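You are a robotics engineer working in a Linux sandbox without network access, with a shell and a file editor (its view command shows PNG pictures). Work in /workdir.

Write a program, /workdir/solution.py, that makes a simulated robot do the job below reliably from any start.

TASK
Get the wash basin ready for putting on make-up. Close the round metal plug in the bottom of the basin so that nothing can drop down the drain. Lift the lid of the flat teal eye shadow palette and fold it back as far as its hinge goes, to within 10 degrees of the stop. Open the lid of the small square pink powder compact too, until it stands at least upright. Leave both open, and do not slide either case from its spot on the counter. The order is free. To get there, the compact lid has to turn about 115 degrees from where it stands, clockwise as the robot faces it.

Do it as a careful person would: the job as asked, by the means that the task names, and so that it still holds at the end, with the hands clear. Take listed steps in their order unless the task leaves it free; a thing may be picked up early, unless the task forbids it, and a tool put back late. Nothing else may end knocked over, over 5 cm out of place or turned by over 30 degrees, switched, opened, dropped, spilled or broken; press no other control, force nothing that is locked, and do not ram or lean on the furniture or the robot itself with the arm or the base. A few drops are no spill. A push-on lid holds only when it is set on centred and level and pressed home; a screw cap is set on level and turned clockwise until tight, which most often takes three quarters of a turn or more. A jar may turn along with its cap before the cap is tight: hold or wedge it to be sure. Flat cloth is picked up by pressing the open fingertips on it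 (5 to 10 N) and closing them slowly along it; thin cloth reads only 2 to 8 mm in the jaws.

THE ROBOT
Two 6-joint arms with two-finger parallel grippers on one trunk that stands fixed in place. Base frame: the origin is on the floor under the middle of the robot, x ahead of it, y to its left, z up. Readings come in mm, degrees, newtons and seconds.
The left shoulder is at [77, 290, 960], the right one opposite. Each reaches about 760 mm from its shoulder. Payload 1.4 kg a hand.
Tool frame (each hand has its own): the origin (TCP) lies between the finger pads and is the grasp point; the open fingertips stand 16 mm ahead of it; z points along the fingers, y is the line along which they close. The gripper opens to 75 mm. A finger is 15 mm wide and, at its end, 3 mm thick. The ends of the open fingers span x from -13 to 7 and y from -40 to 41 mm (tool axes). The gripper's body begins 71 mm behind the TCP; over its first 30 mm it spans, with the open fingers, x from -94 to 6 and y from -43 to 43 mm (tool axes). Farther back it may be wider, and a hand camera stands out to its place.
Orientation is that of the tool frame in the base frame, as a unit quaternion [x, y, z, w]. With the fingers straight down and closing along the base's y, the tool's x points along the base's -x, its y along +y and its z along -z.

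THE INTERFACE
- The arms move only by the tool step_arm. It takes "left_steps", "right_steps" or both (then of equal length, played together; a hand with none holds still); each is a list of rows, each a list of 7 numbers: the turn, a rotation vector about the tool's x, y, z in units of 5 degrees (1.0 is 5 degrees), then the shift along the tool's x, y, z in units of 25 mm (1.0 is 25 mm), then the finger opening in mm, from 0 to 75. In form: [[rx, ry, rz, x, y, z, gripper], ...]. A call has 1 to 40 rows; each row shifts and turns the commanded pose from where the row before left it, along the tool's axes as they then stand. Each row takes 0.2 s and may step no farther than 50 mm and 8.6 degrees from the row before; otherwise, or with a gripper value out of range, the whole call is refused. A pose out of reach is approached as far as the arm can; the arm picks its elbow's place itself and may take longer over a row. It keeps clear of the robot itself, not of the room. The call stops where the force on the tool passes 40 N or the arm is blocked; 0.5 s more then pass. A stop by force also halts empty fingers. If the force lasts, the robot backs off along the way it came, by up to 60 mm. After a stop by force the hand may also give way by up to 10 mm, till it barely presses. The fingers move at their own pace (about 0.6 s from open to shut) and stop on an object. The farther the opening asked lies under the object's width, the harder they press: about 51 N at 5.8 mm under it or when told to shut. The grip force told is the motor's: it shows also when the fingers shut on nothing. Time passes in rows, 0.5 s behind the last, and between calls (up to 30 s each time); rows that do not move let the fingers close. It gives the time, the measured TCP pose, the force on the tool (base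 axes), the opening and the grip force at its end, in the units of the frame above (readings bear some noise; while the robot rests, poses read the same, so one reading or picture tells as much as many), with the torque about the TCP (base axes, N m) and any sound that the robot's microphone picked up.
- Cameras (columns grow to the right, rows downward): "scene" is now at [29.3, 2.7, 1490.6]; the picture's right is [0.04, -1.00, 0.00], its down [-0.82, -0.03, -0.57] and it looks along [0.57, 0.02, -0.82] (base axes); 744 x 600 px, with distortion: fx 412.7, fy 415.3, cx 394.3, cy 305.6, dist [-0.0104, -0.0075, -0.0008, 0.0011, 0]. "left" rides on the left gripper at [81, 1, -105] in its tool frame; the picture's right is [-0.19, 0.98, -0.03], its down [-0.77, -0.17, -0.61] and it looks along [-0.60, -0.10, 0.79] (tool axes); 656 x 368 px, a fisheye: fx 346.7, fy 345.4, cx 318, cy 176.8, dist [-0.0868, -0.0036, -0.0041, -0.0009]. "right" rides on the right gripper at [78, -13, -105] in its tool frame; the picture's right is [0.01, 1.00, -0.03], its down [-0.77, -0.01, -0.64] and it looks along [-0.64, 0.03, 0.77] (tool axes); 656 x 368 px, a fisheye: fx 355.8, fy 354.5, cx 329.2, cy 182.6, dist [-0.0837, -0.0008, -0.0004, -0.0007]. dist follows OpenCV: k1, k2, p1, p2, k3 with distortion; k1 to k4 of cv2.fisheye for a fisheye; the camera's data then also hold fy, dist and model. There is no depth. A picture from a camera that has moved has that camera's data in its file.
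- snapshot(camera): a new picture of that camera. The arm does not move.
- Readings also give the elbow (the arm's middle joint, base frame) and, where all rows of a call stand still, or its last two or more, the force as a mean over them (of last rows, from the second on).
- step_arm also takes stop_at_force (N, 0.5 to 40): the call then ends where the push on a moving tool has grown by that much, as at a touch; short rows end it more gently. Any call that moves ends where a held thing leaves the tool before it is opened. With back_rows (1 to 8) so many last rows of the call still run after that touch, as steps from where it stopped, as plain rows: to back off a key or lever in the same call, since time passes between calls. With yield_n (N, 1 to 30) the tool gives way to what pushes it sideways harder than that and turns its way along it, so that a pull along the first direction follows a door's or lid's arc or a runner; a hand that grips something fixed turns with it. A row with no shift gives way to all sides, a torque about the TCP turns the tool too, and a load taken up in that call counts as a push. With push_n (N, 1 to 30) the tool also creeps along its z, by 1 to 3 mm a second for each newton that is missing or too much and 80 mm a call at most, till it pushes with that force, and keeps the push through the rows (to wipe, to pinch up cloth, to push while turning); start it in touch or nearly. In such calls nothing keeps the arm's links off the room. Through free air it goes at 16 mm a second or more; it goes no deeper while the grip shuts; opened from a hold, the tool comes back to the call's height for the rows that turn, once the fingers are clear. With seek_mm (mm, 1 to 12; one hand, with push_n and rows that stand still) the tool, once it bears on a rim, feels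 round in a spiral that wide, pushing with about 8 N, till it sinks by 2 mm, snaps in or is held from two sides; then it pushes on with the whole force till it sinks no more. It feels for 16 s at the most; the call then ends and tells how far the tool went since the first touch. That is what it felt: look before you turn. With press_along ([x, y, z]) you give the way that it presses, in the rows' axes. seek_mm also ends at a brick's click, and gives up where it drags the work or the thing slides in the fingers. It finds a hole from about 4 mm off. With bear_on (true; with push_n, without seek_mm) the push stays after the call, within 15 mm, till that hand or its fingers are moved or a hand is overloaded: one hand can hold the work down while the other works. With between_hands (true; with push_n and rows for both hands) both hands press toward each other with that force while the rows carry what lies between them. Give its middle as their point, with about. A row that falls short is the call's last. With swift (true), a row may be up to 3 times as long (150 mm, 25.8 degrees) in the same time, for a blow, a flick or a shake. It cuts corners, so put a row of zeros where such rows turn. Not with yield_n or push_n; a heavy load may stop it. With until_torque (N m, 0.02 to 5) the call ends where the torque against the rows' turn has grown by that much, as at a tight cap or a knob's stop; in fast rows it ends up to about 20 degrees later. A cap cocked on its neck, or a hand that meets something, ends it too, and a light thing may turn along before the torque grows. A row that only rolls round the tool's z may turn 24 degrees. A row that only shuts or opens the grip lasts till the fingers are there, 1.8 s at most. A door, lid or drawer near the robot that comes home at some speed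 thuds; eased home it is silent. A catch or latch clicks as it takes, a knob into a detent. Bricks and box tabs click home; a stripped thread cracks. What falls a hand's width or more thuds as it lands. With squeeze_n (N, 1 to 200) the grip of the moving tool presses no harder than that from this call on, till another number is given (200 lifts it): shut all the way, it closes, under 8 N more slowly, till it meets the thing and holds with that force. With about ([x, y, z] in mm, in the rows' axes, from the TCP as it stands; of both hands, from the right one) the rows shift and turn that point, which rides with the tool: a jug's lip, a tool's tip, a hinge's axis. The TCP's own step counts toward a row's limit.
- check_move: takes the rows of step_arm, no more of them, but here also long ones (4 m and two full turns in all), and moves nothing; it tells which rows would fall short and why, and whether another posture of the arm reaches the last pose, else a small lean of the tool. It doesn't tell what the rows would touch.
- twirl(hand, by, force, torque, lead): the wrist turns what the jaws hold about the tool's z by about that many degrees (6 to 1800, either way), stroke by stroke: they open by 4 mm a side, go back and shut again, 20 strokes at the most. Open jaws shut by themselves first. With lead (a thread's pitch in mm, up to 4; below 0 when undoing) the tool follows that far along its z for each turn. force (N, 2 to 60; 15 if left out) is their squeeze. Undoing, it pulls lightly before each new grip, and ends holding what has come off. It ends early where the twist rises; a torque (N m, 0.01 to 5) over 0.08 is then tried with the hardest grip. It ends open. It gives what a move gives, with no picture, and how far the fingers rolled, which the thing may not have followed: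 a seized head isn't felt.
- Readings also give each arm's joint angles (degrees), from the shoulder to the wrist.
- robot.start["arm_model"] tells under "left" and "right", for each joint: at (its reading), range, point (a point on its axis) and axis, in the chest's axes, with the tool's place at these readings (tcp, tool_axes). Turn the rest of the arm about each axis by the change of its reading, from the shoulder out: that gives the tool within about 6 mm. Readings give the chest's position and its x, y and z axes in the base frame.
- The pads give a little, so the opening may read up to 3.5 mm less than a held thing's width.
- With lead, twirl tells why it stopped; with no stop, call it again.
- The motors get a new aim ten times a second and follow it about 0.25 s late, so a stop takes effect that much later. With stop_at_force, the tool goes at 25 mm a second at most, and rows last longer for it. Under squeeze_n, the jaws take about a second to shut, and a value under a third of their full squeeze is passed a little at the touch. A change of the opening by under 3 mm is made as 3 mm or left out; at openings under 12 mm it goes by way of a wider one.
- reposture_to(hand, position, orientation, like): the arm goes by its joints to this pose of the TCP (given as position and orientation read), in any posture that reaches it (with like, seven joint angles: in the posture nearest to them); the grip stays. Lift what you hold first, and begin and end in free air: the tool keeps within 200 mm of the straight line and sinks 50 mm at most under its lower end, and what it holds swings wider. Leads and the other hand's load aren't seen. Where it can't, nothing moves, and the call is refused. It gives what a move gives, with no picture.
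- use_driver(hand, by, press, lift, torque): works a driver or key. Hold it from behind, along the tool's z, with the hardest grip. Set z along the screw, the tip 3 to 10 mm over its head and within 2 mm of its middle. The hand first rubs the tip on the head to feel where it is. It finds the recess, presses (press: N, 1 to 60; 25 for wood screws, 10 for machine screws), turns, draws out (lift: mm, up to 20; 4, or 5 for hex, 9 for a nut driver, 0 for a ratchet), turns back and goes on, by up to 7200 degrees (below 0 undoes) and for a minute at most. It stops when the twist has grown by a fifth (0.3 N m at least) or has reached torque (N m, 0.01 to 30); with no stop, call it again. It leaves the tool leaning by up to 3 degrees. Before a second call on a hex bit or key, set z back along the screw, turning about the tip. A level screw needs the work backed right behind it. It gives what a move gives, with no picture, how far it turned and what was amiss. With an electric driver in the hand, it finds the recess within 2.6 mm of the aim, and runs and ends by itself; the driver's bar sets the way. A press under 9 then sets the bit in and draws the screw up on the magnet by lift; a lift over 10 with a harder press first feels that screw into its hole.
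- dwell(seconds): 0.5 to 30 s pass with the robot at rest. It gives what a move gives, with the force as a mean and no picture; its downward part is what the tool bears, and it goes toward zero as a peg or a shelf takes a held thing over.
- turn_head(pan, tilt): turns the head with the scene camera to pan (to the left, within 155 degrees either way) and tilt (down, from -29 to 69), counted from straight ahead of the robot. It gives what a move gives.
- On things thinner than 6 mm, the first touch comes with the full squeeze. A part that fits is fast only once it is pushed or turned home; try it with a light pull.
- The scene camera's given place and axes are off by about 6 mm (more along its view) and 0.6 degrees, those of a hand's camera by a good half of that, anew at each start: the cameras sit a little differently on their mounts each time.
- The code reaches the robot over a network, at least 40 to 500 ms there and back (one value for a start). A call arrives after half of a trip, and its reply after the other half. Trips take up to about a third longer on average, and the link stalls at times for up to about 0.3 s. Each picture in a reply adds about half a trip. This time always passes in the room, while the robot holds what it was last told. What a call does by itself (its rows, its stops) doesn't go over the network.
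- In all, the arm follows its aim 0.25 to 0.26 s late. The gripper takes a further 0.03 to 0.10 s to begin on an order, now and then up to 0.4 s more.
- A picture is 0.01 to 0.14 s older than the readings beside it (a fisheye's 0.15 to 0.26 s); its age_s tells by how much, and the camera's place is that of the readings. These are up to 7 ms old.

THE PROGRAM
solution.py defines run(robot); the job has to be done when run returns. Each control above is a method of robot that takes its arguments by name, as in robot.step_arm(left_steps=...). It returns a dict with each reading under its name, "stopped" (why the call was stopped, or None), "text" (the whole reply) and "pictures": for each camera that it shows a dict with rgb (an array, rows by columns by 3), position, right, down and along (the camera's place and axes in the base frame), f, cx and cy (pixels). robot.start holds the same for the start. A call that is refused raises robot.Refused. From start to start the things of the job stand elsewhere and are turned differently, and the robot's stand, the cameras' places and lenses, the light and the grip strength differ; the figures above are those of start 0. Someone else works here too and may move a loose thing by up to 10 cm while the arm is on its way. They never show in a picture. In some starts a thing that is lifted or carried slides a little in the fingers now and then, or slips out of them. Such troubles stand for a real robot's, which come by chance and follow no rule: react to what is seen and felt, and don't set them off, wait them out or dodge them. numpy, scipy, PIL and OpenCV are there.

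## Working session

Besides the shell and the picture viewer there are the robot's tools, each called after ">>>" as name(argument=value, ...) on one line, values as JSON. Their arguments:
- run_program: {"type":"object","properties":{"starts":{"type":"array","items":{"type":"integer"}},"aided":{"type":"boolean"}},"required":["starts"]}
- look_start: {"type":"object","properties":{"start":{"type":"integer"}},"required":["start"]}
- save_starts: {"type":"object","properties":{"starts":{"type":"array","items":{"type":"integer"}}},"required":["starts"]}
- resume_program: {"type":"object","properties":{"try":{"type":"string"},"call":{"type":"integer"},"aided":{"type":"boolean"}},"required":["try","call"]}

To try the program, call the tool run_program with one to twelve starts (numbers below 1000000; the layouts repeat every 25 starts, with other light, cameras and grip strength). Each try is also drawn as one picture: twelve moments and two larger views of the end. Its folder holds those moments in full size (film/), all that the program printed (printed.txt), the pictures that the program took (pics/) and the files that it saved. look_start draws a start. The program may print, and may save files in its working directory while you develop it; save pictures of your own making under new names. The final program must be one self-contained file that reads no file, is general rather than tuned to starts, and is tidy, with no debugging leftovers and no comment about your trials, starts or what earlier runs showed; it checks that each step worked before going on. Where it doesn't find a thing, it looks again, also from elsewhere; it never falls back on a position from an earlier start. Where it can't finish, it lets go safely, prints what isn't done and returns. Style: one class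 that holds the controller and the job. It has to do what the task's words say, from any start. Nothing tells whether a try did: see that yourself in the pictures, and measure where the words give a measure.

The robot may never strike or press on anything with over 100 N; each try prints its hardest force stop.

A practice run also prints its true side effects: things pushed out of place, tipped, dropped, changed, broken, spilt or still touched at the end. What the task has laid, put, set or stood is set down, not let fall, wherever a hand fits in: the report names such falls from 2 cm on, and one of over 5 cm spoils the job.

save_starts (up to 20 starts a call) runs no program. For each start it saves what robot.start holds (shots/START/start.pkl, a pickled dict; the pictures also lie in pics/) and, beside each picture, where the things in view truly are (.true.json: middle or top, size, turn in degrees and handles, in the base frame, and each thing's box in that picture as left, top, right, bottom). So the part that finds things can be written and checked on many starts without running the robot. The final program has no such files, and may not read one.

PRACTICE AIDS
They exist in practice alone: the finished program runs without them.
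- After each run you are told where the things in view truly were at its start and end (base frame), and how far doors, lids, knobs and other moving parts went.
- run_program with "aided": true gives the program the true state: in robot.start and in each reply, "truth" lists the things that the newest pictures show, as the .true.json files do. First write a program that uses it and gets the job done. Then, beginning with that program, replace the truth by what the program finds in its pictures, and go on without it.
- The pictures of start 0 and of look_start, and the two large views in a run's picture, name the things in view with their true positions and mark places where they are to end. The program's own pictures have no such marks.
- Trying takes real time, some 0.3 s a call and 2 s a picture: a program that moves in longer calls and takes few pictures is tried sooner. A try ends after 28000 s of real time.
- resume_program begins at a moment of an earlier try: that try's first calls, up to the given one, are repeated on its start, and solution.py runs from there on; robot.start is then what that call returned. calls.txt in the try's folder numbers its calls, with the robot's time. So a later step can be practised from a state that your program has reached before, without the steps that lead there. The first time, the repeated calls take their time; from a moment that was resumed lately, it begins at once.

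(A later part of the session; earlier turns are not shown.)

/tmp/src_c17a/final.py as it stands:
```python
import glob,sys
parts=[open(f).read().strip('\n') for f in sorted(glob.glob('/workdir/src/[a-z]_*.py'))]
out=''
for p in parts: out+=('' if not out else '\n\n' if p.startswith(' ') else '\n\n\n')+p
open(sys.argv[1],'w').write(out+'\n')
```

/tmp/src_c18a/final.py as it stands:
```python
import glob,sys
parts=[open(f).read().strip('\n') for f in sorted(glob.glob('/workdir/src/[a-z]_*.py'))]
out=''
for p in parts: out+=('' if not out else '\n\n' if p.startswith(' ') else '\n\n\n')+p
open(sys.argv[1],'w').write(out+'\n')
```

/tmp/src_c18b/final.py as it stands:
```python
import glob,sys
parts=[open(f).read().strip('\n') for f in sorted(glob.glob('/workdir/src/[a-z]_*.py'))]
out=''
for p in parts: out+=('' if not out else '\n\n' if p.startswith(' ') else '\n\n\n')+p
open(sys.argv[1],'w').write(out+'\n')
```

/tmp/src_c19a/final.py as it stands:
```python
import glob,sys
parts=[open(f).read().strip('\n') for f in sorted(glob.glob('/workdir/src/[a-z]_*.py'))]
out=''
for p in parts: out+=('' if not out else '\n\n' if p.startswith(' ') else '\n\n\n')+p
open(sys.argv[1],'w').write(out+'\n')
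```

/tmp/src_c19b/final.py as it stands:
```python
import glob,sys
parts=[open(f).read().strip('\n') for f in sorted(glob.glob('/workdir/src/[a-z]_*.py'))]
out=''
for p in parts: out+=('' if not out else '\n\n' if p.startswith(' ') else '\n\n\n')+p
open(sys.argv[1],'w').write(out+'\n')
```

>>> run_program(starts=[345,320,348,73,352,303,355,330], aided=true)

```text
start 345: the program ran to its end; ended at 309 s after 187 calls; force stops 0; side effects: none; picture: runs/129_start345/film.png
truly, at the start (base frame, mm): basin stopper middle [558.0, -75.0, 695.0], slid to 14.0 (shut 0.0, open 14.0); compact lid middle [651.0, 222.0, 808.0], turned to -0.0 degrees (shut 0.0, open 115.0); compact lid middle [282.0, -99.0, 806.0], turned to -0.0 degrees (shut 0.0, open 115.0); soap pump middle [473.0, -282.0, 967.0], slid to -0.0 (shut 0.0, open 12.0); bath soap box middle [509.0, -349.0, 1049.0], turned -138.0 degrees; soap bottle middle [467.0, -286.0, 869.0], turned -173.0 degrees; sprayer trigger middle [232.0, -472.0, 679.0], turned to -0.0 degrees (shut 0.0, open 9.0); bidet sprayer middle [263.0, -492.0, 659.0], turned 132.0 degrees; powder compact middle [282.0, -100.0, 797.0], turned 129.0 degrees; framed picture middle [111.0, -728.0, 915.0], turned -138.0 degrees; small rubber duck middle [551.0, -296.0, 1053.0], turned -168.0 degrees; body lotion bottle middle [68.0, -667.0, 834.0], turned -150.0 degrees; flush lever middle [108.0, -474.0, 679.0], turned to -0.0 degrees (shut 0.0, open 32.0); tip-out tray middle [452.0, 101.0, 659.0], turned to -0.0 degrees (shut 0.0, open 40.0); toothbrush middle [599.0, -296.0, 1124.0], turned -48.0 degrees; tank lid middle [53.0, -676.0, 733.0], turned 132.0 degrees
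truly, at the end (base frame, mm): basin stopper middle [558.0, -75.0, 681.0], slid to -0.0 (shut 0.0, open 14.0); compact lid middle [651.0, 222.0, 808.0], turned to -0.0 degrees (shut 0.0, open 115.0); compact lid middle [255.0, -123.0, 826.0], turned to 114.6 degrees (shut 0.0, open 115.0); bathroom light switch middle [623.0, 347.0, 1197.0], turned to 50.0 degrees (shut 0.0, open 50.0); fan switch middle [658.0, 308.0, 1188.0], turned to -0.0 degrees (shut 0.0, open 50.0); toothbrush middle [599.0, -296.0, 1124.0], turned -48.0 degrees; right mirror door middle [471.0, -324.0, 1722.0], slid to 0.0 (shut 0.0, open 225.0); bath soap box middle [509.0, -349.0, 1049.0], turned -138.0 degrees; small rubber duck middle [551.0, -296.0, 1053.0], turned -168.0 degrees; soap pump middle [473.0, -282.0, 967.0], slid to -0.0 (shut 0.0, open 12.0)
truly, parts that move: basin stopper slides from 0 (shut) to 14 (open) mm: 14 at the start, -0 to 14 on the way, -0 at the end; compact lid turns from 0 (shut) to 115 (open) degrees: -0 at the start, -0 to -0 on the way, -0 at the end; compact lid turns from 0 (shut) to 115 (open) degrees: -0 at the start, -0 to -0 on the way, -0 at the end; soap pump slides from 0 (shut) to 12 (open) mm: -0 at the start, -0 to -0 on the way, -0 at the end; sprayer trigger turns from 0 (shut) to 9 (open) degrees: -0 at the start, -0 to -0 on the way, -0 at the end; flush lever turns from 0 (shut) to 32 (open) degrees: -0 at the start, -0 to -0 on the way, -0 at the end; tip-out tray turns from 0 (shut) to 40 (open) degrees: -0 at the start, -0 to -0 on the way, -0 at the end; bathroom light switch turns from 0 (shut) to 50 (open) degrees: 50 at the start, 50 to 50 on the way, 50 at the end

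start 320: the program ran to its end; ended at 327 s after 194 calls; force stops 0; side effects: none; picture: runs/129_start320/film.png
truly, at the start (base frame, mm): basin stopper middle [558.0, -75.0, 695.0], slid to 14.0 (shut 0.0, open 14.0); compact lid middle [651.0, 222.0, 808.0], turned to -0.0 degrees (shut 0.0, open 115.0); compact lid middle [282.0, -99.0, 806.0], turned to -0.0 degrees (shut 0.0, open 115.0); soap pump middle [473.0, -282.0, 967.0], slid to -0.0 (shut 0.0, open 12.0); bath soap box middle [509.0, -349.0, 1049.0], turned -138.0 degrees; soap bottle middle [467.0, -286.0, 869.0], turned -173.0 degrees; sprayer trigger middle [232.0, -472.0, 679.0], turned to -0.0 degrees (shut 0.0, open 9.0); bidet sprayer middle [263.0, -492.0, 659.0], turned 132.0 degrees; framed picture middle [111.0, -728.0, 915.0], turned -138.0 degrees; small rubber duck middle [551.0, -296.0, 1053.0], turned -168.0 degrees; body lotion bottle middle [68.0, -667.0, 834.0], turned -150.0 degrees; flush lever middle [109.0, -474.0, 679.0], turned to -0.0 degrees (shut 0.0, open 32.0); powder compact middle [282.0, -100.0, 797.0], turned 129.0 degrees; toothbrush middle [599.0, -296.0, 1124.0], turned -48.0 degrees; tip-out tray middle [452.0, 101.0, 659.0], turned to -0.0 degrees (shut 0.0, open 40.0); tank lid middle [54.0, -676.0, 733.0], turned 132.0 degrees
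truly, at the end (base frame, mm): basin stopper middle [558.0, -75.0, 681.0], slid to -0.0 (shut 0.0, open 14.0); compact lid middle [651.0, 222.0, 808.0], turned to -0.0 degrees (shut 0.0, open 115.0); compact lid middle [255.0, -127.0, 825.0], turned to 114.7 degrees (shut 0.0, open 115.0); bathroom light switch middle [623.0, 347.0, 1197.0], turned to 50.0 degrees (shut 0.0, open 50.0); fan switch middle [658.0, 308.0, 1188.0], turned to -0.0 degrees (shut 0.0, open 50.0); toothbrush middle [599.0, -296.0, 1124.0], turned -48.0 degrees; right mirror door middle [472.0, -324.0, 1722.0], slid to 0.0 (shut 0.0, open 225.0); bath soap box middle [509.0, -349.0, 1049.0], turned -138.0 degrees; small rubber duck middle [551.0, -296.0, 1053.0], turned -168.0 degrees; soap pump middle [473.0, -282.0, 967.0], slid to -0.0 (shut 0.0, open 12.0)
truly, parts that move: basin stopper slides from 0 (shut) to 14 (open) mm: 14 at the start, -0 to 14 on the way, -0 at the end; compact lid turns from 0 (shut) to 115 (open) degrees: -0 at the start, -0 to -0 on the way, -0 at the end; compact lid turns from 0 (shut) to 115 (open) degrees: -0 at the start, -0 to -0 on the way, -0 at the end; soap pump slides from 0 (shut) to 12 (open) mm: -0 at the start, -0 to -0 on the way, -0 at the end; sprayer trigger turns from 0 (shut) to 9 (open) degrees: -0 at the start, -0 to -0 on the way, -0 at the end; flush lever turns from 0 (shut) to 32 (open) degrees: -0 at the start, -0 to -0 on the way, -0 at the end; tip-out tray turns from 0 (shut) to 40 (open) degrees: -0 at the start, -0 to -0 on the way, -0 at the end; bathroom light switch turns from 0 (shut) to 50 (open) degrees: 50 at the start, 50 to 50 on the way, 50 at the end

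start 348: the program ran to its end; ended at 57 s after 37 calls; force stops 0; side effects: none; picture: runs/129_start348/film.png
truly, at the start (base frame, mm): basin stopper middle [700.0, 42.0, 709.0], slid to 14.0 (shut 0.0, open 14.0); compact lid middle [638.0, 289.0, 824.0], turned to -0.0 degrees (shut 0.0, open 115.0); compact lid middle [705.0, -204.0, 821.0], turned to -0.0 degrees (shut 0.0, open 115.0); bathroom light switch middle [456.0, 392.0, 1211.0], turned to 50.0 degrees (shut 0.0, open 50.0); fan switch middle [508.0, 388.0, 1201.0], turned to -0.0 degrees (shut 0.0, open 50.0); tip-out tray middle [501.0, 97.0, 673.0], turned to -0.0 degrees (shut 0.0, open 40.0); eye shadow palette middle [639.0, 289.0, 814.0], turned -72.0 degrees; powder compact middle [705.0, -204.0, 812.0], turned -18.0 degrees
truly, at the end (base frame, mm): basin stopper middle [700.0, 42.0, 695.0], slid to 0.0 (shut 0.0, open 14.0); compact lid middle [638.0, 289.0, 824.0], turned to -0.0 degrees (shut 0.0, open 115.0); compact lid middle [705.0, -204.0, 821.0], turned to -0.0 degrees (shut 0.0, open 115.0); bathroom light switch middle [456.0, 392.0, 1211.0], turned to 50.0 degrees (shut 0.0, open 50.0); fan switch middle [508.0, 388.0, 1201.0], turned to -0.0 degrees (shut 0.0, open 50.0)
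truly, parts that move: basin stopper slides from 0 (shut) to 14 (open) mm: 14 at the start, -0 to 14 on the way, 0 at the end; compact lid turns from 0 (shut) to 115 (open) degrees: -0 at the start, -0 to -0 on the way, -0 at the end; compact lid turns from 0 (shut) to 115 (open) degrees: -0 at the start, -0 to -0 on the way, -0 at the end; bathroom light switch turns from 0 (shut) to 50 (open) degrees: 50 at the start, 50 to 50 on the way, 50 at the end; fan switch turns from 0 (shut) to 50 (open) degrees: -0 at the start, -0 to -0 on the way, -0 at the end; tip-out tray turns from 0 (shut) to 40 (open) degrees: -0 at the start, -0 to -0 on the way, -0 at the end; hot basin tap turns from 0 (shut) to 120 (open) degrees: 0 at the start, 0 to 0 on the way, 0 at the end; cold basin tap turns from 0 (shut) to 120 (open) degrees: 0 at the start, 0 to 0 on the way, 0 at the end

start 73: the program ran to its end; ended at 54 s after 36 calls; force stops 0; side effects: none; picture: runs/129_start73/film.png
truly, at the start (base frame, mm): basin stopper middle [700.0, 42.0, 709.0], slid to 14.0 (shut 0.0, open 14.0); compact lid middle [638.0, 289.0, 824.0], turned to -0.0 degrees (shut 0.0, open 115.0); compact lid middle [705.0, -204.0, 821.0], turned to -0.0 degrees (shut 0.0, open 115.0); bathroom light switch middle [456.0, 392.0, 1211.0], turned to 50.0 degrees (shut 0.0, open 50.0); tip-out tray middle [501.0, 97.0, 673.0], turned to -0.0 degrees (shut 0.0, open 40.0); fan switch middle [508.0, 388.0, 1201.0], turned to -0.0 degrees (shut 0.0, open 50.0); eye shadow palette middle [639.0, 289.0, 814.0], turned -72.0 degrees
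truly, at the end (base frame, mm): basin stopper middle [700.0, 42.0, 695.0], slid to 0.0 (shut 0.0, open 14.0); compact lid middle [638.0, 289.0, 824.0], turned to -0.0 degrees (shut 0.0, open 115.0); compact lid middle [705.0, -204.0, 821.0], turned to -0.0 degrees (shut 0.0, open 115.0); bathroom light switch middle [456.0, 392.0, 1211.0], turned to 50.0 degrees (shut 0.0, open 50.0); fan switch middle [508.0, 388.0, 1201.0], turned to -0.0 degrees (shut 0.0, open 50.0)
truly, parts that move: basin stopper slides from 0 (shut) to 14 (open) mm: 14 at the start, 0 to 14 on the way, 0 at the end; compact lid turns from 0 (shut) to 115 (open) degrees: -0 at the start, -0 to -0 on the way, -0 at the end; compact lid turns from 0 (shut) to 115 (open) degrees: -0 at the start, -0 to -0 on the way, -0 at the end; bathroom light switch turns from 0 (shut) to 50 (open) degrees: 50 at the start, 50 to 50 on the way, 50 at the end; tip-out tray turns from 0 (shut) to 40 (open) degrees: -0 at the start, -0 to -0 on the way, -0 at the end; fan switch turns from 0 (shut) to 50 (open) degrees: -0 at the start, -0 to -0 on the way, -0 at the end; compact lid turns from 0 (shut) to 115 (open) degrees: -0 at the start, -0 to -0 on the way, -0 at the end; hot basin tap turns from 0 (shut) to 120 (open) degrees: 0 at the start, 0 to 0 on the way, 0 at the end

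start 352: the program ran to its end; ended at 61 s after 35 calls; force stops 0; side effects: none; picture: runs/129_start352/film.png
truly, at the start (base frame, mm): basin stopper middle [694.0, 193.0, 711.0], slid to 14.0 (shut 0.0, open 14.0); compact lid middle [591.0, 437.0, 824.0], turned to -0.0 degrees (shut 0.0, open 115.0); compact lid middle [527.0, -69.0, 824.0], turned to -0.0 degrees (shut 0.0, open 115.0); powder compact middle [527.0, -69.0, 814.0], turned 74.0 degrees; bathroom light switch middle [392.0, 496.0, 1213.0], turned to 50.0 degrees (shut 0.0, open 50.0); fan switch middle [444.0, 501.0, 1204.0], turned to -0.0 degrees (shut 0.0, open 50.0); tip-out tray middle [489.0, 213.0, 675.0], turned to -0.0 degrees (shut 0.0, open 40.0); eye shadow palette middle [592.0, 436.0, 815.0], turned -127.0 degrees
truly, at the end (base frame, mm): basin stopper middle [694.0, 193.0, 697.0], slid to 0.0 (shut 0.0, open 14.0); compact lid middle [591.0, 437.0, 824.0], turned to -0.0 degrees (shut 0.0, open 115.0); compact lid middle [527.0, -69.0, 824.0], turned to -0.0 degrees (shut 0.0, open 115.0); bathroom light switch middle [392.0, 496.0, 1213.0], turned to 50.0 degrees (shut 0.0, open 50.0); fan switch middle [444.0, 501.0, 1204.0], turned to -0.0 degrees (shut 0.0, open 50.0)
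truly, parts that move: basin stopper slides from 0 (shut) to 14 (open) mm: 14 at the start, -0 to 14 on the way, 0 at the end; compact lid turns from 0 (shut) to 115 (open) degrees: -0 at the start, -0 to -0 on the way, -0 at the end; compact lid turns from 0 (shut) to 115 (open) degrees: -0 at the start, -0 to -0 on the way, -0 at the end; bathroom light switch turns from 0 (shut) to 50 (open) degrees: 50 at the start, 50 to 50 on the way, 50 at the end; fan switch turns from 0 (shut) to 50 (open) degrees: -0 at the start, -0 to -0 on the way, -0 at the end; tip-out tray turns from 0 (shut) to 40 (open) degrees: -0 at the start, -0 to -0 on the way, -0 at the end; compact lid turns from 0 (shut) to 115 (open) degrees: -0 at the start, -0 to -0 on the way, -0 at the end; hot basin tap turns from 0 (shut) to 120 (open) degrees: 0 at the start, 0 to 0 on the way, 0 at the end

start 303: the program ran to its end; ended at 53 s after 36 calls; force stops 0; side effects: none; picture: runs/129_start303/film.png
truly, at the start (base frame, mm): basin stopper middle [691.0, -33.0, 695.0], slid to 14.0 (shut 0.0, open 14.0); compact lid middle [635.0, 243.0, 810.0], turned to -0.0 degrees (shut 0.0, open 115.0); compact lid middle [493.0, -217.0, 809.0], turned to -0.0 degrees (shut 0.0, open 115.0); powder compact middle [494.0, -217.0, 799.0], turned -104.0 degrees; bathroom light switch middle [436.0, 309.0, 1198.0], turned to 50.0 degrees (shut 0.0, open 50.0); fan switch middle [488.0, 307.0, 1188.0], turned to -0.0 degrees (shut 0.0, open 50.0); tip-out tray middle [491.0, 15.0, 660.0], turned to -0.0 degrees (shut 0.0, open 40.0)
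truly, at the end (base frame, mm): basin stopper middle [691.0, -33.0, 681.0], slid to 0.0 (shut 0.0, open 14.0); compact lid middle [635.0, 243.0, 810.0], turned to -0.0 degrees (shut 0.0, open 115.0); compact lid middle [493.0, -217.0, 809.0], turned to -0.0 degrees (shut 0.0, open 115.0); bathroom light switch middle [436.0, 309.0, 1198.0], turned to 50.0 degrees (shut 0.0, open 50.0); fan switch middle [488.0, 307.0, 1188.0], turned to -0.0 degrees (shut 0.0, open 50.0)
truly, parts that move: basin stopper slides from 0 (shut) to 14 (open) mm: 14 at the start, -0 to 14 on the way, 0 at the end; compact lid turns from 0 (shut) to 115 (open) degrees: -0 at the start, -0 to -0 on the way, -0 at the end; compact lid turns from 0 (shut) to 115 (open) degrees: -0 at the start, -0 to -0 on the way, -0 at the end; bathroom light switch turns from 0 (shut) to 50 (open) degrees: 50 at the start, 50 to 50 on the way, 50 at the end; fan switch turns from 0 (shut) to 50 (open) degrees: -0 at the start, -0 to -0 on the way, -0 at the end; tip-out tray turns from 0 (shut) to 40 (open) degrees: -0 at the start, -0 to -0 on the way, -0 at the end; compact lid turns from 0 (shut) to 115 (open) degrees: -0 at the start, -0 to -0 on the way, -0 at the end; cold basin tap turns from 0 (shut) to 120 (open) degrees: 0 at the start, 0 to 0 on the way, 0 at the end

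start 355: the program ran to its end; ended at 369 s after 213 calls; force stops 0; side effects: none; picture: runs/129_start355/film.png
truly, at the start (base frame, mm): basin stopper middle [613.0, -42.0, 701.0], slid to 14.0 (shut 0.0, open 14.0); compact lid middle [751.0, 192.0, 816.0], turned to -0.0 degrees (shut 0.0, open 115.0); compact lid middle [317.0, -75.0, 814.0], turned to -0.0 degrees (shut 0.0, open 115.0); powder compact middle [318.0, -75.0, 805.0], turned -54.0 degrees; tip-out tray middle [492.0, 125.0, 666.0], turned to -0.0 degrees (shut 0.0, open 40.0); soap pump middle [585.0, -295.0, 973.0], slid to -0.0 (shut 0.0, open 12.0); soap bottle middle [580.0, -300.0, 876.0], turned -169.0 degrees; bath soap box middle [588.0, -319.0, 1056.0], turned -133.0 degrees; bathroom light switch middle [640.0, 385.0, 1204.0], turned to 50.0 degrees (shut 0.0, open 50.0); small rubber duck middle [626.0, -263.0, 1059.0], turned -163.0 degrees; fan switch middle [678.0, 349.0, 1194.0], turned to -0.0 degrees (shut 0.0, open 50.0)
truly, at the end (base frame, mm): basin stopper middle [613.0, -42.0, 701.0], slid to 14.0 (shut 0.0, open 14.0); compact lid middle [797.0, 163.0, 844.0], turned to 115.0 degrees (shut 0.0, open 115.0); compact lid middle [317.0, -75.0, 814.0], turned to -0.0 degrees (shut 0.0, open 115.0); bathroom light switch middle [640.0, 385.0, 1204.0], turned to 50.0 degrees (shut 0.0, open 50.0); fan switch middle [678.0, 349.0, 1194.0], turned to -0.0 degrees (shut 0.0, open 50.0); toothbrush middle [673.0, -258.0, 1131.0], turned -43.0 degrees; bath soap box middle [588.0, -319.0, 1056.0], turned -133.0 degrees; small rubber duck middle [626.0, -263.0, 1059.0], turned -163.0 degrees; right mirror door middle [549.0, -297.0, 1729.0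], slid to 0.0 (shut 0.0, open 225.0)
truly, parts that move: basin stopper slides from 0 (shut) to 14 (open) mm: 14 at the start, 14 to 14 on the way, 14 at the end; compact lid turns from 0 (shut) to 115 (open) degrees: -0 at the start, -0 to -0 on the way, -0 at the end; compact lid turns from 0 (shut) to 115 (open) degrees: -0 at the start, -0 to -0 on the way, -0 at the end; tip-out tray turns from 0 (shut) to 40 (open) degrees: -0 at the start, -0 to -0 on the way, -0 at the end; soap pump slides from 0 (shut) to 12 (open) mm: -0 at the start, -0 to -0 on the way, -0 at the end; bathroom light switch turns from 0 (shut) to 50 (open) degrees: 50 at the start, 50 to 50 on the way, 50 at the end; fan switch turns from 0 (shut) to 50 (open) degrees: -0 at the start, -0 to -0 on the way, -0 at the end; right mirror door slides from 0 (shut) to 225 (open) mm: 0 at the start, 0 to 0 on the way, 0 at the end

start 330: the program ran to its end; ended at 389 s after 195 calls; force stops 0; side effects: none; picture: runs/129_start330/film.png
truly, at the start (base frame, mm): basin stopper middle [613.0, -42.0, 701.0], slid to 14.0 (shut 0.0, open 14.0); compact lid middle [751.0, 192.0, 816.0], turned to -0.0 degrees (shut 0.0, open 115.0); compact lid middle [317.0, -75.0, 814.0], turned to -0.0 degrees (shut 0.0, open 115.0); powder compact middle [318.0, -75.0, 805.0], turned -54.0 degrees; soap pump middle [585.0, -295.0, 973.0], slid to -0.0 (shut 0.0, open 12.0); soap bottle middle [580.0, -300.0, 876.0], turned -169.0 degrees; bath soap box middle [588.0, -319.0, 1056.0], turned -133.0 degrees; small rubber duck middle [626.0, -263.0, 1059.0], turned -163.0 degrees; tip-out tray middle [492.0, 125.0, 666.0], turned to -0.0 degrees (shut 0.0, open 40.0); cold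 basin tap middle [669.0, -207.0, 847.0], turned to 0.0 degrees (shut 0.0, open 120.0); toothbrush middle [673.0, -258.0, 1131.0], turned -43.0 degrees; bathroom light switch middle [640.0, 385.0, 1204.0], turned to 50.0 degrees (shut 0.0, open 50.0); fan switch middle [678.0, 349.0, 1194.0], turned to -0.0 degrees (shut 0.0, open 50.0); drain lift rod middle [718.0, -178.0, 870.0], slid to -0.0 (shut 0.0, open 20.0)
truly, at the end (base frame, mm): basin stopper middle [613.0, -42.0, 701.0], slid to 14.0 (shut 0.0, open 14.0); compact lid middle [799.0, 169.0, 844.0], turned to 112.5 degrees (shut 0.0, open 115.0); compact lid middle [317.0, -75.0, 814.0], turned to -0.0 degrees (shut 0.0, open 115.0); bathroom light switch middle [640.0, 385.0, 1204.0], turned to 50.0 degrees (shut 0.0, open 50.0); toothbrush middle [673.0, -258.0, 1131.0], turned -43.0 degrees; fan switch middle [678.0, 349.0, 1194.0], turned to -0.0 degrees (shut 0.0, open 50.0); bath soap box middle [588.0, -319.0, 1056.0], turned -133.0 degrees; small rubber duck middle [626.0, -263.0, 1059.0], turned -163.0 degrees; right mirror door middle [549.0, -297.0, 1729.0], slid to 0.0 (shut 0.0, open 225.0)
truly, parts that move: basin stopper slides from 0 (shut) to 14 (open) mm: 14 at the start, 14 to 14 on the way, 14 at the end; compact lid turns from 0 (shut) to 115 (open) degrees: -0 at the start, -0 to -0 on the way, -0 at the end; compact lid turns from 0 (shut) to 115 (open) degrees: -0 at the start, -0 to -0 on the way, -0 at the end; soap pump slides from 0 (shut) to 12 (open) mm: -0 at the start, -0 to -0 on the way, -0 at the end; tip-out tray turns from 0 (shut) to 40 (open) degrees: -0 at the start, -0 to -0 on the way, -0 at the end; cold basin tap turns from 0 (shut) to 120 (open) degrees: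 0 at the start, 0 to 0 on the way, 0 at the end; bathroom light switch turns from 0 (shut) to 50 (open) degrees: 50 at the start, 50 to 50 on the way, 50 at the end; fan switch turns from 0 (shut) to 50 (open) degrees: -0 at the start, -0 to -0 on the way, -0 at the end
```

```bash
cd /workdir; n=$(ls runs | cut -d_ -f1 | sort -n | tail -1); for d in runs/${n}_*; do echo "== $d"; grep -E "^(ROOM|SIGHT|PRESS|DROP|SETTING|CHECK|SEEN|Trying|Not done|BEND|NOREACH|Traceback|.*Error)|TEXT" $d/track.txt | cut -c1-150 | head -16; done
```

```text
== runs/129_start303
ROOM [-17.2   1.8   8. ] -0.6
SIGHT right [701.7 -25.9 703.7] [27.8  4.5 16.7] [ 40.6  40.6 -81.9] slack -21
PRESS right 7 aim [701.7 -25.9 703.7] z [ 50.2  44.4 -74.2] slack 3 gap 6 got [ 5.  -0.1 -0.1]
DROP 15.5
== runs/129_start320
ROOM [-5.7 -3.5  8. ] -0.2
SIGHT right [550.7 -87.4 679.6] [ -0.8 -14.3  -7.4] [ 40.8 -10.9 -90.6] slack 45
PRESS right 7 aim [550.7 -87.4 679.6] z [ 37.6 -10.9 -92. ] slack 38 gap 31 got [ 1.4  1.  -1.5]
DROP 16.0
SETTING (0, 10, -1) 53 -14
CHECK compact sup 0.84 [4. 1.] 1.0  true 54 off [4. 0. 1.] yaw 1 0
SEEN compact lid 53 [ 4. -0.] 0.0 true 54 off [ 5. -1.  0.] yaw 1
SEEN compact lid 114 [ 3. -2.] 0.0 true 115 off [ 3. -2.  0.] yaw 1
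== runs/129_start330
ROOM [-2.  -6.6  2. ] -0.0
SETTING (0, 10, -1) 45 -25
CHECK palette sup 0.43 [ -8. -15.] 1.0  true 46 off [ -8. -16.   0.] yaw 0 0
SEEN palette lid 47 [ 3. -5.] 0.0 true 46 off [ -8. -16.   0.] yaw 0
SEEN palette lid 110 [ 6. -7.] 2.0 true 112 off [ -5. -18.   0.] yaw 2
== runs/129_start345
ROOM [ 2.4 -1.6  8. ] -0.7
SIGHT right [551.3 -88.5 679.9] [ -7.1 -10.6  -7.1] [ 40.8 -10.9 -90.6] slack 45
PRESS right 7 aim [551.3 -88.5 679.9] z [ 37.6 -10.9 -92. ] slack 38 gap 31 got [ 2.6  3.1 -1.8]
DROP 15.0
SETTING (0, 10, -1) 53 -14
CHECK compact sup 0.83 [3. 2.] -0.0  true 51 off [4. 1. 1.] yaw 1 0
SEEN compact lid 50 [3. 1.] 0.0 true 51 off [4. 1. 0.] yaw 1
SEEN compact lid 113 [4. 0.] -1.0 true 115 off [4. 1. 0.] yaw 0
== runs/129_start348
ROOM [13.5  1.1 -6. ] 0.1
SIGHT left [694.9  38.2 694.2] [-18.6  -3.8   7.2] [ 68.3 -18.3 -70.7] slack 23
PRESS left 7 aim [694.9  38.2 694.2] z [ 60.5 -15.7 -78.1] slack 4 gap 11 got [10.7 -3.8  0.6]
DROP 14.5
== runs/129_start352
ROOM [15.4  0.1 -8. ] -0.2
SIGHT left [703.1 197.2 706.4] [-6.2  2.6 19.4] [ 50.    0.  -86.6] slack 17
PRESS left 7 aim [703.1 197.2 706.4] z [ 50.    0.  -86.6] slack 17 gap 21 got [ 7.1 -1.9 -1.4]
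DROP 15.0
== runs/129_start355
ROOM [18.2  6.7  2. ] -0.5
SETTING (0, 10, -1) 45 -62
CHECK palette sup 0.42 [ -7. -28.] 2.0 fix true 46 off [ -7. -28.   1.] yaw 1 0
SEEN palette lid 40 [ 3. -2.] -0.0 true 43 off [-15. -21.   0.] yaw -1
SEEN palette lid 113 [10. -2.] -1.0 true 115 off [ -9. -21.   0.] yaw -1
== runs/129_start73
ROOM [15.8  4.  -6. ] -1.4
SIGHT left [698.5  38.3 692.6] [-17.5  -6.5   5.6] [ 68.3 -18.3 -70.7] slack 19
PRESS left 7 aim [698.5  38.3 692.6] z [ 62.6 -15.4 -76.5] slack 3 gap 10 got [ 6.1 -2.   2.4]
DROP 15.0
```

```bash
cd /workdir && cp -r src /tmp/src_c19c && python src/final.py /workdir/solution.py; python dev/lint.py solution.py; awk 'length>120' solution.py; wc solution.py; md5sum solution.py; grep -n "truth\|dbg\|open(" solution.py | head
```

```text
undefined: set() unused: set()
 1830 12566 99857 solution.py
397c9152b76904940c89d00fa65258cd  solution.py
```

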